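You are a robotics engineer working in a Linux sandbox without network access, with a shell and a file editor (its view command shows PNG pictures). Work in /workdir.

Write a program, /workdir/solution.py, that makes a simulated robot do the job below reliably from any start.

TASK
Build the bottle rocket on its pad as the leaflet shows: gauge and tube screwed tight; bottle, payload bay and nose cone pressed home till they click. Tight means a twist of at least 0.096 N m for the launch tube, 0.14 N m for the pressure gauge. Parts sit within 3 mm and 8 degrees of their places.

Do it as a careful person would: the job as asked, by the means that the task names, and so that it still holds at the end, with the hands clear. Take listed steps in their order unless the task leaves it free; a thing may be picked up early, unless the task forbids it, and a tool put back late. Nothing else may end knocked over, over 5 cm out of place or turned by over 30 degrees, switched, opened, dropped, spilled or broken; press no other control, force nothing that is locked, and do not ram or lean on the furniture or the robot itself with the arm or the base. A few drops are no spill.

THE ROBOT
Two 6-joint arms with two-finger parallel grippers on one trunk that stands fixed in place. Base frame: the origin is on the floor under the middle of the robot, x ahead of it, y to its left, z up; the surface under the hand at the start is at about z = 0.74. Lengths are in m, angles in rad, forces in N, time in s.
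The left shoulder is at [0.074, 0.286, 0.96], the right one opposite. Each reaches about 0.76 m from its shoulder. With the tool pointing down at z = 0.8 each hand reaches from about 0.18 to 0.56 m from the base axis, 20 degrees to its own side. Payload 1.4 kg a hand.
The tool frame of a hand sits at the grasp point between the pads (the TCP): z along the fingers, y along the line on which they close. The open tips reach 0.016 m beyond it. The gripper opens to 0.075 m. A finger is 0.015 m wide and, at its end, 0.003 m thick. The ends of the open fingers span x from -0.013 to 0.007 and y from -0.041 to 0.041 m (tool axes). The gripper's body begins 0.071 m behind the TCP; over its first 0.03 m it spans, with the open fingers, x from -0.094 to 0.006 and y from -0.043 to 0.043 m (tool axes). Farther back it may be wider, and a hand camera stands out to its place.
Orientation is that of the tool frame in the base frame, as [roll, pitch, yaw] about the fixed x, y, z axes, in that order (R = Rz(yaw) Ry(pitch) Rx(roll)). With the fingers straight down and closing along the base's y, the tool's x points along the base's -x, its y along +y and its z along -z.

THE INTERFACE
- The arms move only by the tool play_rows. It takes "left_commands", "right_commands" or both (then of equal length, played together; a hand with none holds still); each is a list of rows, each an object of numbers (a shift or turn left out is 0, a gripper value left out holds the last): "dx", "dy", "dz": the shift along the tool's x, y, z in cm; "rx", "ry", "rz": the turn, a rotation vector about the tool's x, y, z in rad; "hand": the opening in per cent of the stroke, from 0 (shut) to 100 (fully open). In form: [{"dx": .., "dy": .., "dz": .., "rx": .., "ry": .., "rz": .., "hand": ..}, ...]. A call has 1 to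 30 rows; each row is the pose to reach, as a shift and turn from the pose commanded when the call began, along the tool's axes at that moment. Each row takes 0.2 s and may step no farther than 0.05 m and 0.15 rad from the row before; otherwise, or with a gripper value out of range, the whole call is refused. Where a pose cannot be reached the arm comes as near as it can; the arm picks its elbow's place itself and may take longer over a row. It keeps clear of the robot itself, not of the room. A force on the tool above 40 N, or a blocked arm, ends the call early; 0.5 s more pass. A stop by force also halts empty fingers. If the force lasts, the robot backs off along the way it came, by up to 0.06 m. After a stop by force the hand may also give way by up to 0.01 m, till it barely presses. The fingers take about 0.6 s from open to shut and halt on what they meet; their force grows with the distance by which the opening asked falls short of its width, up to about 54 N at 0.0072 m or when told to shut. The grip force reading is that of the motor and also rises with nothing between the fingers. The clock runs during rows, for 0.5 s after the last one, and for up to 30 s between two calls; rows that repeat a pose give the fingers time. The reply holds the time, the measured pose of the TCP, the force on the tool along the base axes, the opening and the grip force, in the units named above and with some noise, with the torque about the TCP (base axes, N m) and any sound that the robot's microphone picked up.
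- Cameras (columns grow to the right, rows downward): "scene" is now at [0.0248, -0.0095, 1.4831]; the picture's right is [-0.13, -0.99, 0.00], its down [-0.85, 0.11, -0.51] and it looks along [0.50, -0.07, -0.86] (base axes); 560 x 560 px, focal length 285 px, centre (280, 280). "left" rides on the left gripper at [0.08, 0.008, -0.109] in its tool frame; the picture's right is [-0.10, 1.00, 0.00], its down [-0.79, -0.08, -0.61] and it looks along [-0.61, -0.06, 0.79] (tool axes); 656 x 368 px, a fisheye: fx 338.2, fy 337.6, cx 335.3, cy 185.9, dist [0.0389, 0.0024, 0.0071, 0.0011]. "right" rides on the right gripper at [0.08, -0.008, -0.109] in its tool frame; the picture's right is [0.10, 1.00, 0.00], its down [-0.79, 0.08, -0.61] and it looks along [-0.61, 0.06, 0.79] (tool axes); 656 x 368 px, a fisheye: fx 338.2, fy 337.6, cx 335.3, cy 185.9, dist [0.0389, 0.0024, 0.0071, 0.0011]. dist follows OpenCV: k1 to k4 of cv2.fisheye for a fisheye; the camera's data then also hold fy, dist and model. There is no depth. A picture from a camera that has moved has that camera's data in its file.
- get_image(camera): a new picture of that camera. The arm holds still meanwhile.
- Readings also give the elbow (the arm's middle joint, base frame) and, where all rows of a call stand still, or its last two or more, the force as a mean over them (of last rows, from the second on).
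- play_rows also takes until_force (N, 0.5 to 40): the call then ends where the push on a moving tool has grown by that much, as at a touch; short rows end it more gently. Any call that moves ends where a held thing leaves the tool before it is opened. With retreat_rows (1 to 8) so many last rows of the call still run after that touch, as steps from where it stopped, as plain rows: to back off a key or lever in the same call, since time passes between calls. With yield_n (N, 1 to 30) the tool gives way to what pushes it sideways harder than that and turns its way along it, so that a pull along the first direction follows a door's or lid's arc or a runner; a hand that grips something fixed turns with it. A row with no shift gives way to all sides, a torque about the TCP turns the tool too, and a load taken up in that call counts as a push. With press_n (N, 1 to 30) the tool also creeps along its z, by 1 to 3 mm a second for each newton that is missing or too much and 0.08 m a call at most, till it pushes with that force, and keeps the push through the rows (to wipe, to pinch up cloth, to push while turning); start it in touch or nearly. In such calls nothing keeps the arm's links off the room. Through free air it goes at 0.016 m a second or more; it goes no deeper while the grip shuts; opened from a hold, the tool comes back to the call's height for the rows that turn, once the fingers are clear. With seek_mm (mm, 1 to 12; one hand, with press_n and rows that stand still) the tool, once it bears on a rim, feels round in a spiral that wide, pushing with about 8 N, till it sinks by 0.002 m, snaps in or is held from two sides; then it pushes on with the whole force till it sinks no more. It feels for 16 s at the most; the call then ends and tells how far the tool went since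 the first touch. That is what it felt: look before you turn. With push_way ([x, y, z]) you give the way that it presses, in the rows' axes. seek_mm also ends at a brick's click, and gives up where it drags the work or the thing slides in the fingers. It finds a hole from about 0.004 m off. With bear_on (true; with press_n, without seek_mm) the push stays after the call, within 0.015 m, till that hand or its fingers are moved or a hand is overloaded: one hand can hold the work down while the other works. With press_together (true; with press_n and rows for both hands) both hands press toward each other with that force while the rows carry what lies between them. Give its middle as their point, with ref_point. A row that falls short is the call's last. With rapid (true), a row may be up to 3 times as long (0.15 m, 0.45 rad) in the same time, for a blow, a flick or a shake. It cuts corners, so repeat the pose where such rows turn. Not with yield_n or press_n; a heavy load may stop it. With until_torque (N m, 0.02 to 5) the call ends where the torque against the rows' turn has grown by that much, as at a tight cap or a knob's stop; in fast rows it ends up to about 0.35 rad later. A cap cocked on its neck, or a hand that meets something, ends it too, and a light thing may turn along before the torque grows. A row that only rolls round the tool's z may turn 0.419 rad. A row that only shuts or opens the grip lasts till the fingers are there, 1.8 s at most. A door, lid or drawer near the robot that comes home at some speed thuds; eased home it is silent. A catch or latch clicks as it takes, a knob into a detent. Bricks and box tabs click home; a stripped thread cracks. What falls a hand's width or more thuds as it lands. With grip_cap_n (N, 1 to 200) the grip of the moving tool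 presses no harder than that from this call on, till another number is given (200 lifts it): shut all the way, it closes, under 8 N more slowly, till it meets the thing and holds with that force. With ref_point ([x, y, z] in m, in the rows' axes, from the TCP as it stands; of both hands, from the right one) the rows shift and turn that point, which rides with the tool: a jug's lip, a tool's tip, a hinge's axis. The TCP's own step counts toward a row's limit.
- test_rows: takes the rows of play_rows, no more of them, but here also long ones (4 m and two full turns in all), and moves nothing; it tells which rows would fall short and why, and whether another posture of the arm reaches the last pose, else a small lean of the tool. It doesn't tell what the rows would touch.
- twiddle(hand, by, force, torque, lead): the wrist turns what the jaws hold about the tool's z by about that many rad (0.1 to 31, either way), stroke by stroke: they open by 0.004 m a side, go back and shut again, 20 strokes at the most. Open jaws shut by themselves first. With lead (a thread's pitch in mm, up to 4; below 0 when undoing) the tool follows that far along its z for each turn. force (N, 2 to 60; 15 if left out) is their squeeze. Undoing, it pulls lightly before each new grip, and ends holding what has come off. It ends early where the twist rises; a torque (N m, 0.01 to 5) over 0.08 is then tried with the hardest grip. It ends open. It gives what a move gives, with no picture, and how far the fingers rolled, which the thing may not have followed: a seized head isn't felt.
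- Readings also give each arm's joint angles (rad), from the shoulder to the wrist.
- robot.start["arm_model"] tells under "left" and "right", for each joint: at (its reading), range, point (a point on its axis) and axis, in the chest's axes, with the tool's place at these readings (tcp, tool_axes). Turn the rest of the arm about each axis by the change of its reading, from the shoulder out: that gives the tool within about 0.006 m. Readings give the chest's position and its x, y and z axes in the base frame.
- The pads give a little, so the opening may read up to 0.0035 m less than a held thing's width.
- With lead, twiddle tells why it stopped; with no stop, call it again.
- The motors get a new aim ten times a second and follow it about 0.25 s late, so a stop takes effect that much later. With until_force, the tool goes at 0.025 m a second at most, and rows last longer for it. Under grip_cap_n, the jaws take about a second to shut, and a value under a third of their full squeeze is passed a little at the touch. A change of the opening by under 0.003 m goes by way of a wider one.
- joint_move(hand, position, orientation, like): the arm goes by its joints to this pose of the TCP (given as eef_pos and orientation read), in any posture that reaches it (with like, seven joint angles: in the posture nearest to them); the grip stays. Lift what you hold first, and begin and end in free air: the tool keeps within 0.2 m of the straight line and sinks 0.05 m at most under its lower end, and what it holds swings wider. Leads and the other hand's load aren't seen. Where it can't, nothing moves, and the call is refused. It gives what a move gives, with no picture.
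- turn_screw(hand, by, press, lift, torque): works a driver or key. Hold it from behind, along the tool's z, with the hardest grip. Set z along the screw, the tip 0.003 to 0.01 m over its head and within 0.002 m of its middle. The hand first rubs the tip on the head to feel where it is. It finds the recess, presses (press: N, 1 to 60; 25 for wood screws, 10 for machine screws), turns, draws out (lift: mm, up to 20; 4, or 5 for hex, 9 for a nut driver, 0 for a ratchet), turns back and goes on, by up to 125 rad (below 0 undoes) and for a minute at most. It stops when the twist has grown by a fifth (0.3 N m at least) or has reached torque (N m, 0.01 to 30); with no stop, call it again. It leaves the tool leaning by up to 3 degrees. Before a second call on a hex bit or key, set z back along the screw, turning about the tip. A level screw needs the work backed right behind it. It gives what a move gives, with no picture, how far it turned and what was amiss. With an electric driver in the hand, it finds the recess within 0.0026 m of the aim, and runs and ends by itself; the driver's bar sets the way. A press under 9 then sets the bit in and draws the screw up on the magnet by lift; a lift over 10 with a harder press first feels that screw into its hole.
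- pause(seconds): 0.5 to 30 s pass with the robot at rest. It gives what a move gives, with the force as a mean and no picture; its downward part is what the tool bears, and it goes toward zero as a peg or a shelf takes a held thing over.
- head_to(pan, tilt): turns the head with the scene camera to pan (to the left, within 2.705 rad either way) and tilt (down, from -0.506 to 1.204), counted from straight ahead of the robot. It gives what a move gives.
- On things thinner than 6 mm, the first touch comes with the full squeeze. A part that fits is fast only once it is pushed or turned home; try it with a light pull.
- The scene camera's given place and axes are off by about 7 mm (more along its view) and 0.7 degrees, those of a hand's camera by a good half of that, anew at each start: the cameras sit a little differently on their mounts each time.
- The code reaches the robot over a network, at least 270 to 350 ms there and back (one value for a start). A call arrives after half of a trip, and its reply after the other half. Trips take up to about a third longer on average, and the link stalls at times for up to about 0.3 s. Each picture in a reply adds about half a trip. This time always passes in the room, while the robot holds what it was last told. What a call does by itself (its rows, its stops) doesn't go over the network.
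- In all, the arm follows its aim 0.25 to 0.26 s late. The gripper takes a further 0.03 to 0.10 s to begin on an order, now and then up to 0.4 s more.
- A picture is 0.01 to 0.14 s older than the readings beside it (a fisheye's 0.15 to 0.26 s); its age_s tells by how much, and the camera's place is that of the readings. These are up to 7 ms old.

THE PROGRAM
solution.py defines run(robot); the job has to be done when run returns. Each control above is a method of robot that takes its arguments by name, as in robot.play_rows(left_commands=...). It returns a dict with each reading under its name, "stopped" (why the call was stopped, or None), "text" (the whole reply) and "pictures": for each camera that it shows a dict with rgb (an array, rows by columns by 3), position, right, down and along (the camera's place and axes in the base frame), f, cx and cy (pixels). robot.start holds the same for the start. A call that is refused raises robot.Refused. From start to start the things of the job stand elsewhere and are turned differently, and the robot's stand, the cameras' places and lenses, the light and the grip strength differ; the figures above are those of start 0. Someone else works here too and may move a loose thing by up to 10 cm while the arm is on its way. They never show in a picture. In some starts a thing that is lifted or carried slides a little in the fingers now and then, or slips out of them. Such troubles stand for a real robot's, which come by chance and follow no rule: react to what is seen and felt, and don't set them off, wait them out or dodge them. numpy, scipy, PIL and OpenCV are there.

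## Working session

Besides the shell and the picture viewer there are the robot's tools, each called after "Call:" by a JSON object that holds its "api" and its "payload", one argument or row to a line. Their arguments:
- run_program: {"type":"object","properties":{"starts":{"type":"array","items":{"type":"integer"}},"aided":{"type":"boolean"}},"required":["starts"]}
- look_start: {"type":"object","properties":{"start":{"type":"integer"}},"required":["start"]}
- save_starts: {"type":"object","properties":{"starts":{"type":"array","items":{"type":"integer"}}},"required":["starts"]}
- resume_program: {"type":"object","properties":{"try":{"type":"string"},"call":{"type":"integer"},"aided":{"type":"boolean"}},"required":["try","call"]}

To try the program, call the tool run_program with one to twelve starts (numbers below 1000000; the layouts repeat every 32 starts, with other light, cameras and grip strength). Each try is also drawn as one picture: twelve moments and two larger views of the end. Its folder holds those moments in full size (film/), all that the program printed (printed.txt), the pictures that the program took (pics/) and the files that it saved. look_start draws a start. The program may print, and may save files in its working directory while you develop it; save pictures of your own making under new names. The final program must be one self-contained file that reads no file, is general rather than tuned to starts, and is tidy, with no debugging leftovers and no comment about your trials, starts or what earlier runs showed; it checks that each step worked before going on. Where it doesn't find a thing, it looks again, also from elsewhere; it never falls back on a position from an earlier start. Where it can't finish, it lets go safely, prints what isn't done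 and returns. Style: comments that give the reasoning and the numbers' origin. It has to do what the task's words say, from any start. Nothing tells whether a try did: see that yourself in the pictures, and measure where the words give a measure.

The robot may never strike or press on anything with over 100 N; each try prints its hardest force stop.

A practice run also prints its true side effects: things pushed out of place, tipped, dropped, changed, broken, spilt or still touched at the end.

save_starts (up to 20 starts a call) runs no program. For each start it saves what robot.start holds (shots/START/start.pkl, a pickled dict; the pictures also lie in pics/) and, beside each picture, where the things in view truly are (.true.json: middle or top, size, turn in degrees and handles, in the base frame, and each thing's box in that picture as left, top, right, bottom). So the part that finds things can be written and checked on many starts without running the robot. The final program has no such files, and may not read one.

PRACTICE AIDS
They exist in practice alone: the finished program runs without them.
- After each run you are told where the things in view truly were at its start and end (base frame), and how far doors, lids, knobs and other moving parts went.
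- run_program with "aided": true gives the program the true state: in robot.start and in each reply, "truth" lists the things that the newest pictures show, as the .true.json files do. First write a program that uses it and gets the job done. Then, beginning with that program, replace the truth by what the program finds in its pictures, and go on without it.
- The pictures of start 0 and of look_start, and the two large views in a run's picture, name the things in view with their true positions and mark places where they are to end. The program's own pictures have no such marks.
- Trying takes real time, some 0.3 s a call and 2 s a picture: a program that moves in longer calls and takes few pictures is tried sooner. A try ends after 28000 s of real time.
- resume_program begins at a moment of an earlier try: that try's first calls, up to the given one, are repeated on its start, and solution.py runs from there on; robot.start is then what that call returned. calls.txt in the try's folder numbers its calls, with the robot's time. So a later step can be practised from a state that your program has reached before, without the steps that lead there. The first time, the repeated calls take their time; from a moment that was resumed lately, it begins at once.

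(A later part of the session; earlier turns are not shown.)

```bash
cd /workdir && cat src/l_hands.py
```

```text
# ---------------------------------------------------------------------------
# Taking, lowering, turning and letting go
# ---------------------------------------------------------------------------

@dataclass
class Seat:
    """The place that a thing is to take: at local on a base, or in the room if there is none."""
    thing: Thing
    base: Thing
    local: np.ndarray
    fit: Fit
    aside: np.ndarray = 0       # where it is being tried, counted from where it seems to be

    def pose(self):
        return self.base.pose() @ self.local if self.base else self.local

    def there(self):
        """The thing's pose, counted from the seat."""
        return inv(self.pose()) @ self.thing.pose()

    def height(self):
        return self.there()[2, 3]

    def tool(self, height):
        """Where the tool is when the thing that it holds is so high over the seat."""
        T = shifted(self.pose() @ frame(height * UP), self.aside) @ inv(self.thing.local)
        along_pads = unit(np.cross(T[:3, 1], UP))
        inward = level(heading(shoulder(self.thing.parent.side) - T[:3, 3]))
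        return shifted(T, self.fit.short * along_pads * (along_pads @ inward))

    def haunts(self):
        """Poses on the base in which a thing that is missed may turn up: home, or caught on the mouth."""
        poses = [shifted(self.local, height * UP) for height in (0, self.fit.mouth) if self.base]
        if self.base and self.thing.kind == 'seal':     # canted, it hangs on the tube's top or wedges lower down
            poses += [self.local @ frame((self.fit.mouth - 0.004) * UP, rot(22 * DEG * level(a * DEG)))
                      @ frame(-self.thing.shape.centre) for a in range(0, 360, 45)]
            poses += [shifted(self.local, height * UP) for height in np.arange(0.016, 0.07, 0.012)]
        return poses

    def guesses(self):
        """Offsets at which to try the thing: a sunflower spiral, whose points lie evenly a play apart."""
        return [0.75 * self.fit.play * math.sqrt(k) * level(2.4 * k) for k in range(12)]


class Hands(Scout):
    def __init__(self, robot):
        super().__init__(robot)
        self.grip = None    # the grip that was taken last
        for thing in self.parts['tube'], *self.world.fins:
            thing.seat = Seat(thing, thing.parent, thing.local, INTO_RACK)

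    def held(self):
        return next((thing for thing in self.world.things if thing.parent in self.arms), None)

    @staticmethod
    def holds(arm, grip):
        """Whether the fingers have stopped where the thing's width should stop them."""
        return abs(arm.gap - grip.width) < min(0.003, 0.6 * grip.width)

    def take(self, thing, arm, grip, spin):
        """Close the hand on a thing. It is looked at on the way, as it may have been moved."""
        planned = thing.pose()

        def aim(back, up=0):
            return shifted(spun(thing.pose(), spin) @ grip.pose @ frame([0, 0, -back]), up * UP)

        # Fingers that stand on the table can't be steered, so the hand is brought in line above it.
        balls = placed(aim(0), hand_balls(grip.opening))
        over = max(self.world.ground(thing.place()) + 0.0045 - (balls[:, 2] - balls[:, 3]).min(), 0)
        # A pale part hardly shows against the wall. So it takes proof of absence to doubt a part that is
        # in a holder, and ever more to doubt a loose one again.
        needed = UNSEEN if thing.parent else 0.2 - 0.1 * min(self.world.setbacks, 3)
        arm.opening = grip.opening
        self.travel(arm, aim(grip.back))
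        for back in (grip.back, 0):
            self.look(arm, thing)
            if thing.parent not in self.arms and self.world.scores.get(thing, 1) < needed:
                self.doubt(thing)
                raise Trouble(f'the {thing.kind} is not where it was')
            if norm(offset(planned, thing.pose()) / six(15, 15, 15, 20, 20, 20)) > 1:
                raise Trouble(f'the {thing.kind} has moved')
            if back:
                arm.settle(aim(back), 0.002, 0.004, 2)
                arm.line(aim(0.012, over))
                arm.trim(aim(0.012, over))
            arm.settle(aim(0, over), pace=0.004)
        if over > 0.003:
            arm.press(aim(0), thing.place(), 2.5)      # the table sets the height better than the joints can
        elif over > 0.001:
            arm.line(aim(0, -over / 2), 0.004)
        self.shut(thing, arm, grip, spin)

    def take_in_place(self, seat, angle):
        """Take hold of a part where it sits. Returns the arm, and how much of angle it can turn it by."""
        arm, grip, spin, part = Router(self.world, seat.thing).swing(angle)
        self.take(seat.thing, arm, grip, spin)
        seat.local, seat.aside = spun(seat.local, heading(seat.there()[:3, 0])), 0
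        return arm, part

    def doubt(self, thing):
        """Have a thing sought anew, unless it is in a hand or part of the rocket."""
        if thing.known() and thing.parent not in self.arms and not thing.built:
            thing.missed_at += [thing.middle()] * (thing.parent is None)
            self.world.lose(thing)

    def shut(self, thing, arm, grip, spin):
        arm.grip(grip.shut, SQUEEZE[thing.kind])
        note(f'gap {arm.gap * 1e3:.1f}') #DEV
        thing.touched, arm.heard = True, ''
        if not self.holds(arm, grip):
            self.release(arm, grip)
            self.doubt(thing)
            raise Trouble(f'the {thing.kind} is not well between the fingers')
        # The pads centre the thing between them and square it to their faces.
        seen, meant = inv(arm.tool) @ spun(thing.pose(), spin), inv(grip.pose)
        point = carry(meant, grip.point)
        local = shifted(swung(meant, point, rot_y(offset(meant, seen)[4])),
                        (carry(seen, grip.point) - point) * [1, 0, 1])
        for rider in self.world.things:
            if rider.parent is thing:
                rider.local = frame(R=rot_z(-spin)) @ rider.local
        thing.put(arm, local, six(1, 0.4, 1, 0.7, 2, 0.7), point)
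        self.grip = grip

    @staticmethod
    def release(arm, grip):
        arm.grip(grip.opening)
        arm.line(arm.tool @ frame([0, 0, -grip.back]), 0.012)

    def rake(self, thing):
        """Draw a part nearer with the fingertips, which reach farther out than they can grip."""
        upright = thing.parent is None and lean(thing.pose()) < COCKED
        hook = upright and thing.kind in HOLLOWS and Router(self.world, thing).hook()
        if not hook:
            self.doubt(thing)
            raise Trouble(f'no way to bring the {thing.kind} to its place')
        arm, tool, pull = hook
        note(f'=== rake {thing.kind}') #DEV
        arm.opening = 0
        self.travel(arm, shifted(thing.pose() @ tool, 0.02 * UP))
        for height in (0.02, 0.01):
            self.look(arm, thing)
            arm.settle(shifted(thing.pose() @ tool, height * UP))
        # Sent 5 mm too low, the tips bear on the part with some 2 N.
        start = shifted(thing.pose() @ tool, -0.005 * UP)
        arm.line(start, 0.004)
        arm.follow(arm.reach([shifted(start, k * pull) for k in np.linspace(0, 1, 8)]), 0.006)
        arm.line(shifted(arm.tool, 0.04 * UP))
        self.world.lose(thing)

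    def hand_over(self, thing, tool, grip, spin):
        """Hold a thing out at a pose of the tool, and take it from there with the other hand."""
        giver, held_by = thing.parent, self.grip
        self.travel(giver, tool)
        self.watch(thing)
        self.take(thing, self.other(giver), grip, spin)
        self.release(giver, held_by)
        self.park(giver)
        self.watch(thing)

    def watch(self, thing, base=None):
        """Look at a held thing, and at its base. It may have slid up or down the pads, or tipped."""
        arm, grip, before = thing.parent, self.grip, thing.local
        gone = not self.holds(arm, grip)
        if not gone:
            up = arm.tool[2, :3]
            thing.blur(six(0.2, 0.1, 0.6, 0.1, 0.7, 0.1), carry(thing.local, grip.point),
                       rot_y(math.atan2(up[0], up[2])))
            self.look_closely(thing, *[base] * bool(base))
            # The fingers don't close on the seal's going, so only the pictures tell of that.
            slid = norm(carry(grip.pose @ thing.local, grip.point) - grip.point)
            gone = thing.kind == 'seal' and (self.world.scores.get(thing, 1) < 0.13 or slid > 0.01)
        if gone:
            self.world.lose(thing)
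            self.release(arm, grip)
            raise Trouble(f'the {thing.kind} is no longer between the fingers')
        if base and self.world.scores.get(base, 1) < UNSEEN:
            if self.world.scores.get(self.parts['pad'], 1) < SEEN:
                self.doubt(self.parts['pad'])
            raise Trouble(f'the {base.kind} is not where it was')
        if base and base.built and lean(base.local) > COCKED:
            raise Trouble(f'the {base.kind} has been cocked')
        if base and (self.world.scores.get(thing, 1) < 0.1 or norm(offset(before, thing.local)[3:]) > 10 * DEG):
            raise Trouble(f'the {thing.kind} does not sit in the hand as it did')

    def lift(self, thing, height=LIFT):
        """Lift a held thing; if it is still on its seat, then until it is clear of that."""
        arm, seat = thing.parent, thing.seat
        if seat and norm(seat.there()[:2, 3]) < 0.025:
            height = max(height, seat.fit.clear + HOVER - seat.height())
            self.world.jostle()
        arm.line(shifted(arm.tool, (height + 2 * SAG) * UP), 0.01)
        self.watch(thing)

    def lower(self, seat):
        """Bring a held thing over its seat and down into it. Where it meets a rim, it is lifted
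        off and tried a little to one side: the joints stick too much for it to be rubbed in."""
        thing, fit, arm = seat.thing, seat.fit, seat.thing.parent
        arm.heard = ''
        self.travel(arm, seat.tool(fit.clear + HOVER))
        self.watch(thing, seat.base)
        thing.seat = seat
        start = fit.gate() + 0.0115
        for height in np.linspace(fit.clear + 0.014, start, 2 + int((fit.clear - fit.gate()) / 0.02)):
            arm.line(seat.tool(height))
            arm.trim(seat.tool(height), 0.7)
        if seat.base:
            down = (fit.rests - seat.height()) * UP
            self.lend_an_eye(arm, thing, [down, down - self.grip.back * arm.tool[:3, 2], 0.02 * UP])
        for seat.aside in seat.guesses():
            sunk = self.sink(seat, start) and self.press_down(seat)
            if seat.base and seat.base.built:
                seat.base.blur(six(0.7, 0.7, 0.2, 0.3, 0.3, 4))     # rubbing may have dragged it round
            if sunk or not seat.base or self.has_clicked(seat):
                return
            # On turning back, the joints' friction swallows 8 to 14 mm of the command.
            arm.line(seat.tool(start + 0.015), 0.01)
            arm.line(seat.tool(start))
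            # Meeting the rim may have pushed it askew.
            thing.blur(six(1, 0.1, 1.5, 0.3, 4, 0.3), carry(thing.local, self.grip.point))
        raise Trouble(f'the {thing.kind} does not go in')

    def sink(self, seat, asked):
        """Lower a thing from the height to which it has been sent, for as long as it follows, and steer
        its foot to the seat's axis on the way. Returns whether it has got past the mouth.

        The steps are even, since each change of pace shifts the sticking joints by up to 2 mm."""
        thing, fit, arm = seat.thing, seat.fit, seat.thing.parent
        behind, soft = 0, thing.kind == 'seal'
        note(f'aligned {thing.kind} aside', seat.aside * 1e3) #DEV
        for i in itertools.count():
            if i in (0, 2) and seat.base:
                self.watch(thing, seat.base)
            before = seat.height()
            if before < fit.rests + 0.001:
                break
            step = 0.008 if before < fit.mouth - 0.004 else np.clip(2 * fit.play, 0.0018, 0.004)
            step = min(step, before - fit.rests + 0.001)
            asked -= step
            arm.line(seat.tool(asked), 0.006)
            height = seat.height()
            aim = seat.tool(height)
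            note(f'  to {asked * 1e3:.1f} h {height * 1e3:.1f} off', (thing.place() - (aim @ thing.local)[:3, 3])[:2] * 1e3, offset(aim, arm.tool)[3:] / DEG, 'F', arm.force, arm.heard) #DEV
            if (seat.base and fit.mouth - 0.015 < height < fit.gate() + 0.002
                    and norm(carry(aim, thing.local[:3, 3]) - thing.place()) > 0.0045):
                return soft     # it is sliding down the outside; the seal is rolling, and best let go
            # In free air, too, the hand sticks now and then for up to 7 mm of the command. So falling
            # behind counts only at heights where there is something to meet.
            may_meet = not soft and (height < fit.mouth + 0.003 or abs(height - fit.gate()) < 0.003)
            behind = max(behind + step - (before - height), 0) * may_meet
            if before - height < 0.4 * step and (behind > 0.006 or height - asked > 0.014):
                break
            if behind < 0.0035 and before > fit.mouth - 0.001:
                # Each step lands some 0.5 mm astray, so ever less is made of a single miss.
                arm.trim(aim, max(0.8 - 0.15 * i, 0.35) * np.array([1, 1, 0, 0.5, 0.5, 0.5]), thing.place())
        return seat.height() < max(fit.mouth - 0.003, fit.rests + 0.003)

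    def press_down(self, seat):
        """Press a thing on for as long as it gives. Returns whether it has gone all the way."""
        thing, fit, arm = seat.thing, seat.fit, seat.thing.parent
        for _ in range(10):
            before = seat.height()
            force = fit.push if before < fit.rests + 0.002 else fit.shove
            if force:
                arm.press(seat.tool(before), thing.place(), force)
                note(f'  press h {seat.height() * 1e3:.1f} off', offset(seat.tool(seat.height()), arm.tool) / six(*[1] * 6), 'F', arm.force, arm.heard) #DEV
            if seat.height() > before - 0.0015:
                break
        return self.click_home(seat) if fit.snaps else not fit.shove or seat.height() < fit.rests + 0.004

    @staticmethod
    def has_clicked(seat):
        """Whether the part that is held over a seat has been heard to snap into it."""
        return seat and seat.fit.snaps and 'snap' in seat.thing.parent.heard

    def click_home(self, seat):
        """Press a part ever harder until it has clicked and is down. Returns whether it is.

        A pull would tell nothing: the rocket stands loose on its tube and would come along."""
        thing, arm = seat.thing, seat.thing.parent
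        for force in (11, 16, 22):
            if seat.height() > 0.012 or self.has_clicked(seat) and seat.height() < 0.0015:
                break
            arm.press(seat.tool(seat.height()), thing.place(), force)
            note(f'  click {force} h {seat.height() * 1e3:.1f} F', arm.force, arm.heard) #DEV
        return seat.height() < (0.006 if self.has_clicked(seat) else 0.002)

    def let_go(self, seat):
        """Open the hand, draw it back, and see where the thing has come to rest."""
        arm = seat.thing.parent
        arm.ease()
        self.leave(seat)
        self.draw_back(arm, seat.thing)

    def draw_back(self, arm, thing):
        arm.line(arm.tool @ frame([0, 0, -self.grip.back]), 0.012)
        self.look_closely(thing)

    def leave(self, seat):
        """Open the hand. The thing is taken to stay upright over its seat, turned as it was held."""
        there = seat.there()
        seat.thing.parent.grip(self.grip.opening)
        if seat.base:
            shift, sigma = np.clip(there[2, 3], 0, 0.006) / 2 * UP, six(0.8, 0.8, 4, 1.5, 1.5, 1.5)
        else:
            shift, sigma = seat.local[:3, :3] @ there[:3, 3] * [1, 1, 0], six(2, 2, 0.1, 0, 0, 2)
        seat.thing.put(seat.base, spun(shifted(seat.local, shift), heading(there[:3, 0])), sigma)

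    @staticmethod
    def arc(arm, start, axis, angle, sink=0.0):
        """The joint readings that swing the tool from start about the z of axis, sinking on the way."""
        shares = np.linspace(0, 1, int(abs(angle) / 0.05) + 2)[1:]
        return arm.reach([shifted(swung(start, axis[:3, 3], rot(axis[:3, 2] * angle * k)), -sink * k * UP)
                          for k in shares])

    @staticmethod
    def turned(start, end, about):
        """The turn about the upright from one pose to another; it is taken to be near about."""
        return wrap(heading((end @ inv(start))[:3, 0]) - about) + about
```

```bash
cd /workdir && cat src/m_job.py
```

```text
# ---------------------------------------------------------------------------
# The job
# ---------------------------------------------------------------------------

# The leaflet's steps: the part, its base, the height of its seat over the base's foot, and its fit.
# The squeezed seal rubs on the tube, and an arm that meets resistance gives way outward, which would
# roll the seal's near side up onto the tube's chamfer. So it is brought down 2 mm short.
STEPS = [('gauge', 'stud', 0, Fit(0.0115, 0.0115, 0.0015, rests=0.006)),
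         ('tube', 'socket', 0.004, Fit(0.016, 0.016, 0.0015, rests=0.006)),
         ('seal', 'tube', 0.016, Fit(0.079, 0.079, 0.001, rests=0.064, push=0, shove=0, short=0.002)),
         ('collar', 'tube', -0.004, Fit(0.028, 0.099, 0.0012)),
         ('can', 'collar', 0.038, Fit(0.008, 0.061, 0.0012)),
         *[('fin', 'can', 0, Fit(0.0443, 0.052, 0.0006, push=0, shove=3))] * 4,
         ('bottle', 'tube', 0.024, Fit(0.071, 0.073, 0.001, push=7, snaps=True)),
         ('bay', 'bottle', 0.117, Fit(0.022, 0.022, 0.001, push=7, snaps=True)),
         ('ballast', 'bay', 0.0245, Fit(0.008, 0.008, 0.0015, push=1)),
         ('chute', 'ballast', 0.013, Fit(0.005, 0.007, 0.0015, push=1)),
         ('nose', 'bay', 0.024, Fit(0.0086, 0.0475, 0.001, push=7, snaps=True))]
LATE_PARTS = ('bottle', 'bay', 'ballast', 'chute', 'nose')
PITCH = 0.002
THREADS = dict(gauge=0.4, tube=0.28)
ANY_TURN = np.arange(0, TURN, SPIN_STEP)


class Job(Hands):
    def work(self):
        self.survey()
        self.persist(self.look_ahead)
        for number, step in enumerate(STEPS):
            if done(self, number, step[0]): continue #DEV
            mark(self) #DEV
            self.persist(self.add, *step)
            if step[0] in ('fin', 'bottle', 'nose') and not self.free_rails():
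                self.persist(self.square_fins, (2 if step[0] == 'fin' else 4) * DEG)

    def persist(self, task, *arguments):
        for self.world.setbacks in range(10):
            try:
                return task(*arguments)
            except Trouble as trouble:
                note('TROUBLE', trouble) #DEV
                last = trouble
                with contextlib.suppress(Trouble):
                    self.recover()
        raise last

    def recover(self):
        """Get the hands free of whatever went wrong."""
        thing = self.held()
        self.world.jostle()
        if thing and (thing.built or thing.screwed or self.has_clicked(thing.seat)):
            self.let_go(thing.seat)
        elif thing:
            thing.parent.ease()
            self.lift(thing, 0)

    def add(self, kind, base_kind, height, fit):
        """Fetch a part and fit it."""
        base, held = self.parts[base_kind], self.held()
        # After setbacks a new grip may do better.
        if held and (held.kind != kind or self.world.setbacks % 3 == 2 or self.can_is_cocked()):
            self.set_aside(held)
        self.rotate_can(0)
        thing = self.held() or self.parts.get(kind) or self.next_fin()
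        note(f'=== {kind}') #DEV
        seat = thing.seat if thing.seat and thing.seat.base is base else None     # of an earlier attempt
        if seat and not thing.found and kind not in THREADS and not fit.snaps:
            with contextlib.suppress(Trouble):
                return self.check_seat(seat)
        self.seek(thing)
        if seat and thing.parent is base:
            low = seat.height() < fit.rests + 0.005
            if low and kind in THREADS:
                return self.screw(seat)
            if low and fit.snaps and self.world.setbacks % 4:
                self.take_in_place(seat, DEG)
                self.press_down(seat)
                return self.finish(seat)
            if self.shows_home(seat):
                return self.confirm(seat)
            # Is the seal's high side, 10.5 mm from its middle, past the chamfer at the tube's top?
            if kind == 'seal' and seat.height() + 0.0105 * math.sin(lean(seat.there())) < fit.mouth - 0.0045:
                return self.sweep(seat)

        def goals(router):
            if kind == 'fin':
                return ([router.station(base.pose() @ rail, base, fit) for rail in self.free_rails()]
                        + ([] if router.in_hand else self.turned_rails(router, fit)))
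            return [router.station(base.pose() @ frame(height * UP), base, fit, ANY_TURN, kind in THREADS)]

        thing.screwed = False
        seat = self.bring(thing, goals)
        return self.screw(seat) if kind in THREADS else self.finish(seat)

    def finish(self, seat):
        clicked = self.has_clicked(seat)
        self.let_go(seat)
        self.confirm(seat, clicked)

    def bring(self, thing, goals):
        """Take a thing to one of the stations that goals(router) gives, by way of other places if
        need be, and lower it there. Returns its seat; it is still held."""
        for _ in range(14):
            self.seek(self.parts['pad'])
            self.seek(thing)
            leg = self.next_leg(thing, goals)
            if leg.cost == np.inf:
                self.make_room(thing)
                continue
            note(f'leg {leg.cost:.1f} {leg.arm.name} tilt {math.degrees(math.acos(-leg.grip.pose[2, 2])):.0f}', 'goal' if leg.end is leg.goal else 'air' if leg.meeting else leg.end.pose[:3, 3] * 100) #DEV
            if leg.goal.turn:
                self.rotate_can(leg.goal.turn)
            elif thing.parent not in self.arms:
                self.take(thing, leg.arm, leg.grip, leg.taken_at)
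                self.lift(thing)
            elif leg.meeting:
                self.hand_over(thing, *leg.meeting)
            else:
                base, pose = leg.end.base, spun(leg.end.pose, leg.left_at)
                seat = Seat(thing, base, inv(base.pose()) @ pose if base else pose, leg.end.fit)
                self.lower(seat)
                if leg.end is leg.goal:
                    return seat
                self.let_go(seat)
        raise Trouble(f'the {thing.kind} has been set down time and again')

    def next_leg(self, thing, goals):
        """Plan a thing's route. Odd grips are thought of only if the good ones won't do well."""
        router = Router(self.world, thing, self.grip if thing.parent in self.arms else None)
        leg = router.route(goals(router))
        if router.in_hand or leg.cost < 5 * LEG_COST:
            return leg
        router = Router(self.world, thing, odd=True)
        return min(leg, router.route(goals(router)), key=lambda leg: leg.cost)

    def loose_parts(self):
        return [t for t in self.world.things if t.found and t.parent is None and t.kind not in FURNITURE]

    def can_take(self, thing):
        return any(Router(self.world, thing, odd=odd).source().cost.min() < 8 for odd in (False, True))

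    def make_room(self, thing):
        """Set aside a part that keeps the hands from a thing, or else draw the thing nearer."""
        for other in sorted(self.loose_parts(), key=lambda t: norm(t.place() - thing.place()))[:5]:
            if other is not thing and not self.held():
                other.found = False
                helps = self.can_take(thing)
                other.found = True
                if helps and not self.can_take(thing) and self.can_take(other):
                    return self.set_aside(other)
        self.rake(thing)

    def look_ahead(self):
        """Set aside the parts that the finished rocket would shut in."""
        rocket = self.parts['rocket']
        for thing in filter(None, [self.held(), *self.loose_parts()]):
            rocket.found = True
            shut_in = thing.kind in LATE_PARTS and not self.can_take(thing)
            rocket.found = False
            if thing.parent in self.arms or shut_in and self.can_take(thing):
                self.set_aside(thing)

    def set_aside(self, thing):
        """Put a part well clear of the rocket, of the robot, and of the ways to the farthest parts."""
        note(f'=== aside {thing.kind}') #DEV
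        avoid = [np.linspace(self.parts['socket'].place(), (0.15, 0, TABLE), 9)]
        avoid += [np.linspace(shoulder(np.sign(t.place()[1])), t.place(), 20)[8:]
                  for t in self.loose_parts() if t is not thing and t.place()[0] > 0.62]

        def goals(router):
            stations = [station for more in router.relays() for station in more if not station.giver]
            for station in stations:
                apart = norm((np.vstack(avoid) - station.pose[:3, 3])[:, :2]).min()
                station.cost += 0 if station.base else (max(0.2 - apart, 0) / 0.03) ** 2
            return stations

        self.let_go(self.bring(thing, goals))

    def shows_home(self, seat):
        """Whether the last look found a thing in its seat: within the task's 3 mm, and upright."""
        there = seat.there()
        note(f'home? {seat.thing.kind}', there[:3, 3] * 1e3, 'lean %.1f' % (lean(there) / DEG), 'score %.2f' % self.world.scores.get(seat.thing, np.nan)) #DEV
        return self.world.scores.get(seat.thing, 0) > 0.13 and abs(there[2, 3]) < 0.003 and lean(there) < COCKED

    def confirm(self, seat, felt=False):
        """Count a part as built if it has been felt to be fast in its seat, or shows there.
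        If it doesn't at once, each hand in turn goes to have a better look."""
        thing, lookouts, views = seat.thing, list(self.arms), []
        while not (self.shows_home(seat) or felt):
            if not lookouts:
                self.doubt(thing)
                if not thing.found:
                    self.world.find(thing, views, 0.4)
                    note('  find', thing.kind, self.world.polls, thing.parent and thing.parent.kind) #DEV
                raise Trouble(f'the {thing.kind} does not sit in its place')
            self.lend_an_eye(lookouts.pop(), thing, [])
            views += self.look_closely(thing)
        thing.put(seat.base, spun(seat.local, heading(seat.there()[:3, 0])), six(0.4, 0.4, 0.6, 0.4, 0.4, 1))
        thing.built = True

    def check_seat(self, seat):
        """See whether a part that is not in a hand has dropped into its seat."""
        thing = seat.thing
        thing.put(seat.base, seat.local, six(0.8, 0.8, 3, 1.5, 1.5, 1.5))
        thing.found = True
        self.world.scores.pop(thing, None)
        self.confirm(seat)

    def sweep(self, seat):
        """Push the seal down the tube, with a fingertip on either side. Where it has wedged, a pull
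        would only wedge it harder and drag the pad along."""
        note('=== sweep') #DEV
        router = Router(self.world, seat.thing)
        router.grips = straddles()
        station = router.station(seat.pose(), seat.base, seat.fit)
        costs = station.cost + [grip.cost for grip in router.grips]
        i, j = np.unravel_index(costs.argmin(), costs.shape)
        if costs[i, j] == np.inf:
            raise Trouble('no way to push the seal down')
        arm, grip = self.arms[i], router.grips[j]

        def aim(height):
            return spun(seat.pose() @ frame(height * UP), station.spin[i, j]) @ grip.pose

        arm.opening = grip.opening
        self.travel(arm, aim(seat.fit.clear + HOVER))
        for height in seat.fit.clear + HOVER / 2, seat.fit.clear:
            self.look(arm, seat.base)
            arm.settle(aim(height))
        for height in np.linspace(seat.fit.clear, -0.005, 13)[1:]:
            arm.line(aim(height), 0.005)
            lag = offset(aim(height), arm.tool)[2]
            note(f'  sweep {height * 1e3:.0f}', offset(aim(height), arm.tool)[:3] * 1e3, arm.force) #DEV
            if lag > 0.012:     # some 4 N
                break
            arm.trim(aim(height + lag), [0.5, 0.5, 0, 0.5, 0.5, 0.5])
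        arm.ease()
        arm.grip(0.05)
        arm.line(aim(seat.fit.clear + HOVER), 0.012)
        self.check_seat(seat)

    def screw(self, seat):
        """Turn a part clockwise, stroke by stroke, until two strokes running find it tight."""
        thing = seat.thing
        note(f'=== screw {thing.kind}') #DEV
        thing.screwed = True
        if thing.parent in self.arms:
            self.park(self.other(thing.parent))
            self.stroke(seat, self.room_to_turn(thing))
            self.let_go(seat)
            mark(self) #DEV
        arm, grip, spin, angle = Router(self.world, thing).swing(-TURN)
        self.take(thing, arm, grip, spin)
        total, was_tight = 0, False
        while True:
            went, tight = self.stroke(seat, angle)
            total -= went
            note(f'total {total / TURN:.2f}') #DEV
            self.leave(seat)
            if tight and was_tight or total > 5 * TURN:
                break
            was_tight = tight
            arm.follow(self.arc(arm, thing.pose() @ grip.pose, thing.pose(), -went), 0.02)
            self.look(arm, thing)
            note('height %.1f' % (1e3 * seat.height())) #DEV
            arm.settle(spun(thing.pose(), -went) @ grip.pose)
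            self.shut(thing, arm, grip, -went)
        self.draw_back(arm, thing)
        if not tight:
            raise Trouble(f'the {thing.kind} does not get tight')
        self.confirm(seat, total > 1.2 * TURN)

    def stroke(self, seat, angle):
        """Turn a held part by up to angle. Returns how far it went, and whether it is tight."""
        arm, axis = seat.thing.parent, seat.base.pose()
        start = shifted(arm.tool, -0.003 * UP)
        free = arm.follow(self.arc(arm, start, axis, angle, -angle / TURN * PITCH), 0.012, until_torque=0.15)
        went = stop = self.turned(start, arm.tool, angle / 2)
        note(f'stroke {went:.2f} of {angle:.2f} M', (arm.moment * 100), 'F', arm.force, 'lag %.0f' % (arm.roll_lag() * 1e3)) #DEV
        if free or arm.stopped == 'out of reach' and went < -0.3:
            return went, False
        arm.lead[3:] = 0
        aim, upright = went, -arm.tool[2, 2]
        while aim > max(angle - 0.1, stop - 0.7):
            aim -= 0.05 if arm.roll_lag() < 0.015 else 0.025
            arm.line(shifted(swung(start, axis[:3, 3], rot_z(aim)), aim / TURN * PITCH * UP))
            went = self.turned(start, arm.tool, angle / 2)
            note(f'  step {aim:.3f} {went:.3f} M', (arm.moment * 100), 'F', arm.force, 'lag %.0f' % (arm.roll_lag() * 1e3)) #DEV
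            if arm.roll_lag() > 0.01 + 0.09 * THREADS[seat.thing.kind] * upright:
                return went, True
        return went, False

    def room_to_turn(self, thing):
        router = Router(self.world, thing, self.grip)
        costs = router.costs(spun(thing.pose(), -np.arange(1, 19) * SPIN_STEP), 0)[self.arms.index(thing.parent), :, -1]
        return -SPIN_STEP * max(np.cumprod(costs < costs[0] + 2.5).sum(), 1)

    def free_rails(self):
        taken = [fin.local[:3, 3] for fin in self.world.fins if fin.built]
        return [rail for rail in RAILS if all(norm(rail[:3, 3] - p) > 0.02 for p in taken)]

    def next_fin(self):
        """One that has gone astray, else the nearest: its slot is then free for passing on the far ones."""
        return min((fin for fin in self.world.fins if not fin.built),
                   key=lambda fin: fin.place()[0] * (fin.known() and fin.parent is not self.parts['can']))

    def turned_rails(self, router, fit):
        """The stations that a fin could go to if the can, which is loose, were turned first."""
        can, rails = self.parts['can'], self.free_rails()
        saved, options = can.local, []
        askew = heading((inv(self.parts['pad'].pose()) @ can.pose())[:3, 0])
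        for facing in np.arange(0, TURN, 15 * DEG) - askew:
            turn, rail = min(((wrap(facing - heading(rail[:3, 0])), rail) for rail in rails), key=lambda p: abs(p[0]))
            can.local = spun(saved, turn)
            station = router.station(can.pose() @ rail, can, fit)
            station.cost += 1 + 0.2 * abs(turn) + 0.3 * (abs(wrap(askew + turn, TURN / 4)) > 0.1)
            station.turn = turn * (abs(turn) > 0.1)
            options.append(station)
        can.local = saved
        return options

    def can_is_cocked(self):
        return self.parts['can'].built and lean(self.parts['can'].local) > COCKED

    def rotate_can(self, angle):
        """Turn the can on the collar, and set it upright if it isn't."""
        can, collar, seat = self.parts['can'], self.parts['collar'], self.parts['can'].seat
        while (cocked := self.can_is_cocked()) or abs(angle) > 1.5 * DEG:
            note(f'turn can {angle / DEG:.0f} {cocked}') #DEV
            arm, part = self.take_in_place(seat, angle or DEG)
            if cocked:
                arm.settle(seat.tool(0.01))
                arm.press(seat.tool(0), can.place(), 3)
            start = arm.tool
            arm.follow(self.arc(arm, start, collar.pose(), part), 0.012)
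            arm.settle(swung(start, collar.place(), rot_z(part)))
            angle -= self.turned(start, arm.tool, part)
            self.let_go(seat)
            self.confirm(seat)

    def square_fins(self, within):
        """See that the fins stand square to the pad, as the leaflet shows them. The can is loose, and
        whatever rubs on it turns it."""
        can, turns = self.parts['can'], np.arange(-40, 50, 5) * DEG
        for idle in self.arms * 3:
            views = [self.look(arm, self.parts['pad']) for arm in self.arms if not arm.parked]
            scores = np.array([self.world.poll(can, spun(can.pose(), turn), views)[0] for turn in turns])
            if scores.max() < SEEN or not scores.all():     # the fins are not well in view
                self.lend_an_eye(idle, can, [])
                continue
            turn = turns[np.argmax(scores - 0.1 * abs(turns))]
            self.world.anchor(can, can.parent, spun(can.local, turn), six(0.4, 0.4, 0.6, 0.4, 0.4, 4), views)
            askew = wrap(heading((inv(self.parts['pad'].pose()) @ can.pose())[:3, 0]), TURN / 4)
            note(f'askew {askew / DEG:.1f}') #DEV
            if abs(askew) < within:
                return
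            self.rotate_can(-askew)

    def wind_up(self):
        """Put down what is still held, and get the hands clear."""
        for _ in range(3):
            with contextlib.suppress(Trouble):
                self.recover()
                if self.held():
                    self.set_aside(self.held())
        for arm in self.arms:
            with contextlib.suppress(Trouble):
                self.park(arm)

    def missing(self):
        return [thing.kind for thing in self.world.things
                if thing.kind in HOLDS and not thing.built]


def run(robot):
    job = Job(robot)
    try:
        job.work()
    except Trouble as trouble:
        print(f'Given up, because {trouble}. Not fitted: {", ".join(job.missing()) or "nothing"}.')
    job.wind_up()
```

```bash
cd /workdir && cat src/k_scout.py src/c_parts.py && cat x_inj.py && cat dev.py
```

```text
# ---------------------------------------------------------------------------
# Looking and moving about
# ---------------------------------------------------------------------------

class Scout:
    def __init__(self, robot):
        self.robot = robot
        self.world = World(robot.start, functools.partial(Arm, robot))
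        self.arms, self.parts = self.world.arms, self.world.parts

    def look(self, arm, *focus, widely=False):
        picture = self.robot.get_image(camera=arm.name)['pictures'][arm.name]
        return self.world.study(picture, arm.camera, focus, widely)

    def look_closely(self, *focus):
        """Look with each hand that is out over the table. The view from the side has the last word."""
        scores, views = {}, []
        for arm in sorted(self.arms, key=lambda arm: arm is not focus[0].parent):
            if not arm.parked:
                views.append(self.look(arm, *focus))
                scores.update({t: max(s, scores.get(t, -1)) for t, s in self.world.scores.items()})
        self.world.scores = scores
        return views

    def other(self, arm):
        return self.arms[self.arms[0] is arm]

    def look_from_above(self):
        for arm in self.arms:
            self.park(arm)
        picture = self.robot.get_image(camera='scene')['pictures']['scene']
        self.world.head.local = camera_pose(picture)
        return self.world.study(picture, self.world.head_camera)

    def travel(self, arm, T):
        """Go to T by a clear way, the other arm having made room."""
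        self.park(self.other(arm))
        self.move(arm, T)

    def move(self, arm, T):
        if arm.adrift:
            arm.take_bearings()
        space = Space(self.world, arm, loaded=True)
        gap = max(arm.gap, arm.opening)
        q = space.path(arm.reach([T])[0], gap)
        arm.lead = np.array([0, 0, SAG, 0, 0, 0])
        if not arm.follow(q, np.clip(0.005 + 1.2 * space.clearance(q, gap), 0.008, 0.045)):
            raise Trouble(f'the {arm.name} arm was stopped: {arm.stopped}')

    def park(self, arm):
        if not arm.parked and not any(thing.parent is arm for thing in self.world.things):
            self.move(arm, self.post(arm, 65, 0.27, 1.0, 10, 65))
            arm.parked = True

    @staticmethod
    def post(arm, bearing, out, z, tilt, facing):
        """A pose by bearing and distance from the shoulder; degrees count to the arm's own side."""
        place = shoulder(arm.side) + out * level(arm.side * bearing * DEG)
        return frame([*place[:2], z], pointing(arm.side * facing * DEG, tilt * DEG))

    def lend_an_eye(self, arm, thing, moves):
        """Bring the other hand's camera to where it sees a held thing's foot across the view of
        the holding hand, which tells depth poorly. It leaves room for some moves of that hand."""
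        helper, foot = self.other(arm), thing.place()
        way, far, dip, aside, tilt = np.array(list(itertools.product(
            np.arange(0, 360, 15) * DEG, (0.2, 0.25, 0.3, 0.36), np.array([15, 25, 35, 45]) * DEG,
            np.array([-35, 0, 35]) * DEG, np.array([10, 22, 34, 46]) * DEG))).T
        rays = np.cos(dip)[:, None] * level(way) - np.sin(dip)[:, None] * UP
        tools = frame(foot - far[:, None] * rays, pointing(way + aside, tilt)) @ frame(-helper.camera.local[:3, 3])
        x, y, z = np.einsum('nij,ni->jn', (tools @ helper.camera.local)[:, :3, :3], rays)
        across, down = abs(np.arctan2(x, z)) / DEG, np.arctan2(y, z) / DEG
        # The fingers fill the middle of the picture's lower half.
        shown = (across < 38) & (down > -20) & (down < np.where(across > 26, 8, -9))
        q = helper.solve(tools)
        able = shown & (slack(q) > 0.15)
        rays, far, tools, q = rays[able], far[able], tools[able], q[able]
        if not len(q):
            return
        space = Space(self.world, helper)
        space.other = np.vstack([space.other + [*move, 0] for move in (np.zeros(3), *moves)])
        worth = norm(np.cross(rays, unit(foot - arm.camera.place()))) / (far + 0.1)
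        bodies = arm.bodies(helper.camera) + [(t.shape, t.pose(), t) for t in self.world.things
                                              if t.known() and t is not thing]
        points, best = carry(thing.pose(), thing.shape.skin), []
        for i in np.argsort(-worth):
            if len(best) < 25 and space.clearance(q[i:i + 1], helper.gap)[0] > 0.025:
                eye = (tools[i] @ helper.camera.local)[:3, 3]
                hidden = cast(bodies, eye, unit(points - eye))[0] < norm(points - eye) - 0.003
                best.append((worth[i] * (1 - hidden.mean()), i))
        for worth, i in sorted(best)[:-4:-1]:
            with contextlib.suppress(Trouble):
                note(f'helper worth {worth:.1f} far {far[i]}') #DEV
                return self.move(helper, tools[i])

    def survey(self):
        """Find everything. Seeing the same things from many postures also tells the arms' errors."""
        world = self.world
        self.polls = {} #DEV
        self.robot.head_to(pan=0, tilt=0.95)
        views = [self.look_from_above()]
        for arm, post in itertools.product(self.arms, SURVEY):
            for kind in LANDMARKS:
                if not self.parts[kind].found:
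                    world.find(self.parts[kind], views[-1:], SURE, fallen=False)
            self.travel(arm, self.post(arm, *post))
            views.append(self.look(arm, widely=True))
        # What shows surely is placed first, so that no doubtful thing can take its place.
        things = [self.parts[kind] for kind in TELLTALES if kind not in ('tube', 'fin')]
        for needed, fallen in (SURE, False), (SEEN, True), (SEEN / 2, False):
            for thing in things:
                if needed == SURE or not thing.found:
                    world.find(thing, views, needed, fallen)
                    self.polls[thing.kind] = world.polls #DEV

    def seek(self, thing):
        """Find a thing, if it has been lost sight of: from above, then from ever more sides.
        Whatever else is missing is sought along with it."""
        if thing.known():
            return
        note(f'=== seek {thing.kind}') #DEV
        views = [self.look_from_above()]
        last = thing.last_place if thing.last_place is not None else self.parts['pad'].place()
        posts = sorted(((arm, self.post(arm, *post)) for arm in self.arms for post in SURVEY),
                       key=lambda p: norm(carry(p[1], [-0.08, 0, 0.2]) - last))
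        for count, (arm, T) in enumerate(posts, 1):
            with contextlib.suppress(Trouble):
                self.travel(arm, shifted(T, 0.02 * UP))
                views.append(self.look(arm))
            # After setbacks it may be a look-alike that is found first, so more views are waited for.
            if count % 2 or count < 2 * min(self.world.setbacks, 5):
                continue
            for lost in self.world.things:
                if not lost.found and lost.kind != 'rocket':
                    self.world.find(lost, views, np.interp(count, (2, 8, 12), (SURE, SEEN, 0.7 * SEEN)))
                    note('  find', lost.kind, self.world.polls, lost.parent and lost.parent.kind) #DEV
            if thing.known():
                return
        raise Trouble(f'the {thing.kind} is not to be seen')


SAG = 0.003
LANDMARKS = ('pad', 'rack', 'stand', 'can', 'collar', 'nose')
SURVEY = [(45, 0.2, 0.97, 0, 20), (15, 0.38, 0.97, 4, -60), (-30, 0.43, 0.97, 12, -55),
          (0, 0.36, 1.0, 28, -5), (-15, 0.32, 0.97, 0, 10), (-45, 0.2, 0.97, 0, 5)]


# ---------------------------------------------------------------------------
# The things on the table and the robot's own body, as measured from pictures
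# ---------------------------------------------------------------------------

# Each part's frame has its origin in the middle of its foot (a fin's: under the back of its
# T-shaped root, x toward the tip). The colour 'any' stands for what is clear or has no one colour.
# 'lit' is white that faces the sky, and so is brighter than the table.
COLOURS = ['table', 'green', 'red', 'yellow', 'blue', 'orange', 'wood', 'white', 'lit', 'grey', 'lead',
           'black', 'brass', 'paper', 'hand', 'any']
WHITE, LIT, ANY = map(COLOURS.index, ('white', 'lit', 'any'))
PAD_TOP = 22 * MM
SOCKET_PLACE, STUD_PLACE = (-0.028, -0.001, PAD_TOP), (0.0835, -0.0365, PAD_TOP)
RACK_SLOTS = [frame([-0.0255, y, 0.006]) for y in (-0.063, -0.021, 0.021, 0.063)]
STAND_HOLE = frame([-0.05, 0, 0.006])
CAN_PIVOT = 0.024 * UP      # over the collar's foot; the can rocks about it as on a ball
RAILS = [frame(0.03075 * level(k * TURN / 4) + 0.0115 * UP, rot_z(k * TURN / 4)) for k in range(4)]


def ring(colour, inner, outer, height):
    profile = [(inner, 0), (outer, 0), (outer, height), (inner, height), (inner, 0)]
    return Shape().turned(colour, profile, soft=[4]).post(outer, 0, height)


def can_shape():
    can = Shape().turned('blue', [(19.4, 0), (29.7, 0), (29.7, 63), (27.8, 63), (27.8, 12),
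                                  (19.4, 2), (19.4, 0)], soft=[4, 5])
    for k, s in itertools.product(range(4), (-1, 1)):
        place = frame(R=rot_z(k * TURN / 4))
        can.box('blue', (28.5, 38), (s * 5.6, s * 8), (8, 55.8), place=place)
        can.box('blue', (35.1, 37.99), (s * 2.65, s * 6), (8.01, 55.79), place=place)
    return can.post(30, 0, 63).solid((-38, 38), (-8, 8), (8, 56)).solid((-8, 8), (-38, 38), (8, 56))


def fin_shape():
    blade = [(3, 0), (55.1, 0), (55.1, 21.2), (11.9, 64), (3, 64)]
    # The root counts as 7 mm longer than it is, so that fingers on the blade keep well off it.
    fin = Shape().box('red', (0, 4.1), (-5, 5), (0, 64)).solid((0, 11.5), (-5, 5), (0, 64))
    for x, z in (55, 26), (45, 37), (34, 48), (23, 58), (13, 64):
        fin.solid((0, x), (-2, 2), (0, z))
    return fin.block('red', [(x, y, z) for x, z in blade for y in (-2, 2)])


def rack_shape():
    rack = Shape().box('wood', (-42, 42), (-80.5, 80.5), (0, 5.5))
    for slot, s in itertools.product(RACK_SLOTS, (-1, 1)):
        rack.box('wood', (9, 51), (s * 2.5, s * 7), (-1, 9), place=slot, edges=False)
    return rack.solid((-42, 42), (-81, 81), (0, 6)).solid((-17, 26), (-70, 70), (0, 15))


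def leaflet_shape():
    """A card that leans back on a folded foot; x runs along it, y away from its reader."""
    slope = frame(R=rot_x(-0.5))
    # Only its lowest part is told by its colour: the rest is full of print, and has the wall behind it.
    sheet = (Shape().box('paper', (-210, 210), (0, 2), (0, 90), place=slope)
             .box('any', (-210, 210), (0, 2), (90, 302), place=slope)
             .box('green', (94, 191), (-0.2, 1), (18, 75), place=slope))
    for z in range(0, 260, 20):
        sheet.solid((-215, 215), (0.54 * z - 3, 190), (z, z + 20))
    return sheet


SHAPES = {name: shape.done() for name, shape in dict(
    pad=Shape().box('green', (-113, 113), (-70, 70), (0, 20.5))
    .solid((-113, 113), (-70, 70), (0, 22)).solid((113, 133), (-30, 30), (0, 16)),
    socket=Shape().turned('grey', [(16.1, -1), (16.1, 20), (11.7, 20), (10.2, 18), (10.2, 2),
                                   (0, 2)], soft=[4]).post(16, 0, 20),
    stud=Shape().turned('brass', [(5, -1), (5, 9), (4, 10), (0, 10)], soft=[1]).post(6, 0, 12),
    rack=rack_shape(),
    stand=Shape().box('wood', (-85.5, 85.5), (-32, 32), (0, 22))
    .solid((-86, 86), (-32, 32), (0, 22)),
    leaflet=leaflet_shape(),
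    rocket=Shape().turned('any', [(0, 0), (30, 0), (30, 180), (0, 180)]).post(30, 0, 180).post(80, 50, 100),
    gauge=Shape().turned('brass', [(0, 0), (11.5, 0), (11.5, 13.2, 'black'), (19.7, 13.2),
                                   (19.7, 28), (18, 28, 'lit'), (0, 28)])
    .post(12, 0, 13).post(20, 13, 28),
    tube=ring('white', 6.5, 10, 95),
    seal=ring('black', 10.5, 16.5, 7.4),
    collar=Shape().turned('yellow', [(17.3, 0), (29.1, 0), (29.1, 4.4), (23.9, 4.4), (23.9, 46),
                                     (17.3, 46), (17.3, 0)], soft=[6]).post(29, 0, 5).post(24, 0, 46),
    can=can_shape(),
    fin=fin_shape(),
    bottle=Shape().turned('any', [(13, 0), (13.9, 12.8, 'red'), (13.9, 16.5, 'any'), (15, 18), (13, 22),
                                  (25, 60), (26, 79.3, 'red'), (26, 88.3, 'any'), (26, 96.3, 'red'),
                                  (26, 105.5, 'any'), (25.5, 132), (18, 139), (0, 139)])
    .post(16, 0, 40).post(26, 40, 139),
    bay=Shape().turned('white', [(0, 22), (26.9, 22), (26.9, 0), (30.2, 0), (30.2, 24), (26.2, 24),
                                 (26.2, 32.6), (23.3, 32.6), (23.3, 24, 'lit'), (0, 24)], soft=[1])
    .post(30, 0, 24).post(26, 0, 33),
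    ballast=Shape().turned('lead', [(0, 0), (21.25, 0), (21.25, 18), (14.5, 18, 'black'),
                                    (14.5, 12.9, 'lead'), (0, 12.9)]).post(21.3, 0, 18),
    chute=Shape().turned('orange', [(0, 0), (10.7, 0), (13.6, 2.9), (13.6, 14.9, 'white'),
                                    (13.6, 19.5, 'orange'), (13.6, 31.1), (10.7, 34), (0, 34)])
    .post(14, 0, 34),
    nose=Shape().turned('red', [(0, 50), (26.7, 30), (26.7, 0), (29.1, 0), (29.2, 20), (29.6, 35),
                                (28.3, 50), (24.5, 62), (17.7, 75), (11, 84), (5.7, 90.5), (0, 93)],
                        soft=[1])
    .post(29.6, 0, 56).post(24, 0, 72).post(15, 0, 87).post(6, 0, 93),
).items()}

# A finger's cross-sections from the tip back: z, x of its front and back, y of its inner and
# outer face at the front, y of its outer face at the back; y counts from where the pads meet.
FINGER = np.array([(15.0, 6.6, -5.7, 0.0, 2.65, 2.65),
                   (-12.1, 6.5, -28.4, 0.65, 7.6, 5.0),
                   (-50.5, 6.7, -64.7, 3.7, 23.3, 9.0),
                   (-60.0, 4.5, -80.0, 4.5, 25.2, 12.0)])


def finger_shape(side):
    finger = Shape()
    rings = [[(front, side * inner, z), (front, side * outer, z), (back, side * inner, z),
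              (back, side * thin, z)] for z, front, back, inner, outer, thin in FINGER]
    for a, b in zip(rings, rings[1:]):
        finger.block('hand', a + b)
    return finger.done()


FINGERS = {side: finger_shape(side) for side in (-1, 1)}
# The gripper's body with its slides, its motor, and the camera on its stalk, in the tool's frame.
PALM = (Shape().box('any', (-94, 8), (-58, 58), (-101, -61))
        .box('any', (-80, -8), (-36, 36), (-200, -101))
        .box('any', (-10, 66), (-12, 12), (-135, -112)).done())
CAMERA_CASE = Shape().box('any', (62, 100), (-24, 24), (-132, -92)).done()
TRUNK = (Shape().box('any', (-80, 160), (-435, 435), (795, 857))
         .solid((-80, 165), (-440, 440), (790, 862)).post(60, 857, 1500).done())
LINK = Shape().turned('any', [(0, -50), (56, -50), (56, 310), (0, 310)]).done()
LIMIT=520; MINUTES=22
def STOP(job):
    k=int(abs(TAP.start['left_eef_pos'][0]*1e4)+abs(TAP.start['right_eef_pos'][1]*1e4))%2
    job.survey(); job.persist(job.add,*STEPS[1])
    step=list(STEPS[2]); fit=step[3]=dataclasses.replace(step[3]); lower=Job.lower; guesses=Seat.guesses
    def once(self,seat):
        if seat.base is None: return lower(self,seat)
        Job.lower=lower
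        if k: fit.rests=0.0705; fit.short=0.0032
        else: y=seat.thing.parent.tool[:3,1]; Seat.guesses=lambda s:[0.0022*y*[1,1,0]]
        BRIEF.append('0 inject '+'BA'[k])
        try: return lower(self,seat)
        finally: fit.rests=STEPS[2][3].rests; fit.short=STEPS[2][3].short; Seat.guesses=guesses
    Job.lower=once
    job.persist(job.add,*step)
    raise Enough


# ------------------------------- development only -------------------------------
import pickle, time, os, sys, traceback
np.set_printoptions(precision=1, suppress=True, linewidth=220)
NAMES={'launch pad':'pad','neck seal':'seal','release collar':'collar','fin can':'can','rocket fin':'fin','ballast weight':'ballast','rolled parachute':'chute','launch tube':'tube','rocket bottle':'bottle','payload bay':'bay','nose cone':'nose','pressure gauge':'gauge','fin holder':'rack','bottle holder':'stand'}
def snapshot(w):
    M=w.state.members; d=[]
    for m in M:
        e={k:v for k,v in m.__dict__.items() if k not in('state','parent','shape','robot','fingers','camera','at','seat')}
        if hasattr(m,'parent'): e['parent']=M.index(m.parent) if m.parent else None
        d.append(e)
    return dict(members=d,P=np.float32(w.state.P),colours={M.index(k):v for k,v in w.table_colours.items()},footprint=w.footprint)
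def restore(w,s):
    M=w.state.members; w.state.P=np.float64(s['P']); w.table_colours={M[k]:v for k,v in s['colours'].items()}; w.footprint=s['footprint']
    if len(s['members'])<len(M): w.state.P=np.pad(w.state.P,(0,6))
    for m,e in zip(M,s['members']):
        m.__dict__.update(e)
        if isinstance(m,Thing) and 'touched' not in e: m.touched=False
        if isinstance(m,Thing) and 'screwed' not in e: m.screwed=False
        if isinstance(m,Thing) and 'missed_at' not in e: m.missed_at=[]
        if 'parent' in e: m.parent=None if e['parent'] is None else M[e['parent']]
class Tap:
    def __init__(s,robot,n=0): s.robot=robot; s.start=robot.start; s.Refused=robot.Refused; s.n=n; s.truth=None; s.moves=open('moves.pkl','wb'); s.clock=0
    def __getattr__(s,k):
        def call(**kw):
            if s.n>LIMIT or time.time()-T0>60*MINUTES: raise Enough
            r=getattr(s.robot,k)(**kw); s.n+=1; s.clock=r.get('clock',s.clock)
            if k=='get_image': s.truth=r.get('truth')
            if r.get('stopped') or r.get('heard') or 'out of reach' in r['text']:
                extra=[l for l in r['text'].split('\n') if not l.startswith(('clock','left_','right_','chest','head','truth','left joints','right joints','stops so far'))]
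                note('  >>',' '.join(extra)[:230])
            return r
        return call
TAP=None; RESUME=None; STOP=None
BRIEF=[]; LOG=None; LIMIT=1600; T0=time.time(); MINUTES=56
class Enough(BaseException): pass
def note(*a):
    if LOG is None: return
    s=' '.join(map(str,a)); print(f'[{TAP.n}]',s,file=LOG,flush=True)
    if s.startswith('aligned') and BRIEF: BRIEF[-1]+='+'
    if s.startswith(('===','turn can','askew')): BRIEF.append(f"{TAP.n} {s.replace('=== ','').split(' [')[0]}")
    if s.startswith('TROUBLE'): BRIEF.append(f'{TAP.n} !{s[8:75]}')
_study=World.study
def study(w,picture,camera,focus=(),widely=False):
    if TAP is None: return _study(w,picture,camera,focus,widely)
    pickle.dump(dict(n=TAP.n,world=snapshot(w),pic={k:v for k,v in picture.items() if k!='rgb'},camera=w.state.members.index(camera),focus=[w.state.members.index(t) for t in focus],search=widely,truth=TAP.truth,grip=JOB.grip and JOB.grip.__dict__),LOOKS); LOOKS.flush()
    t=time.process_time(); had=[x for x in w.things if x.found]; v=_study(w,picture,camera,focus,widely); CPU[0]+=time.process_time()-t
    s=f"look {'scene' if camera is w.head_camera else camera.parent.name[0]}"
    for x in w.things:
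        if x in focus or x.found!=(x in had):
            s+=f" | {x.kind}{'' if x.found else ' LOST'} {w.scores.get(x,np.nan):.2f}"
            c=[t for t in TAP.truth or [] if NAMES.get(t['name'])==x.kind]
            if c and x.known():
                p=x.middle()+(x.pose()[:3,0]*.01 if x.kind=='pad' else 0); t=min(c,key=lambda t:norm(p-t['centre'])); e=(p-t['centre'])*1e3
                if x.kind in('pad','rack','stand'): e[2]=0
                s+=f" e{e} t{lean(x.pose())/DEG:.0f}/{t['tilt']}"
    if '|' in s: note(s)
    return v
World.study=study
_play=Arm.play
def play(a,commands,**o):
    r=_play(a,commands,**o)
    if TAP: pickle.dump(dict(n=TAP.n,arm=a.name,rows=len(commands),cmd=commands[-1],read=a.reading,tool=a.tool,q=a.q,lead=a.lead,force=a.force,moment=a.moment,gap=a.gap,opt=o,stopped=a.stopped),TAP.moves); TAP.moves.flush()
    return r
Arm.play=play
def mark(job):
    if TAP: pickle.dump(dict(n=TAP.n,world=snapshot(job.world),grip=job.grip and job.grip.__dict__),MARKS); MARKS.flush(); note('mark')
def done(job,number,kind): return number-5<4-len(job.free_rails()) if kind=='fin' else job.parts[kind].built
def loadall(fn):
    f=open(fn,'rb'); out=[]
    while True:
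        try: out.append(pickle.load(f))
        except EOFError: return out
CPU=[0]
def run(robot):
    global TAP,LOOKS,MARKS,JOB,LOG
    LOG=open('log.txt','w')
    LOOKS=open('looks.pkl','wb'); MARKS=open('marks.pkl','wb'); TAP=Tap(robot,RESUME[1] if RESUME else 0); start=robot.start
    if RESUME:
        import glob
        TAP.start=dict(start,pictures=pickle.load(open('/workdir/shots/0/start.pkl','rb'))['pictures'])
    JOB=job=Job(TAP)
    if RESUME:
        m=[m for f in('looks','marks') for m in loadall(f'/workdir/runs/{RESUME[0]}/{f}.pkl') if m['n']==RESUME[1]][-1]; restore(job.world,m['world']); job.survey=lambda:None; job.grip=m['grip'] and Grip(**m['grip'])
        for t in job.world.things:
            if t.built: t.seat=Seat(t,t.parent,t.local,SET_DOWN)
    try: (STOP or Job.work)(job); job.wind_up()
    except (Trouble,Enough) as e: BRIEF.append('END '+repr(e)); traceback.print_exc(file=LOG)
    except Exception: BRIEF.append(traceback.format_exc()[-500:])
    B=[b for i,b in enumerate(BRIEF) if b.split(' ',1)[-1] not in [x.split(' ',1)[-1] for x in BRIEF[max(0,i-2):i]] or 'fin' in b]
    LOG.flush(); print('; '.join(B)[-1300:],f'| cpu {time.process_time():.0f} real {(time.time()-T0)/60:.0f} min')
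```

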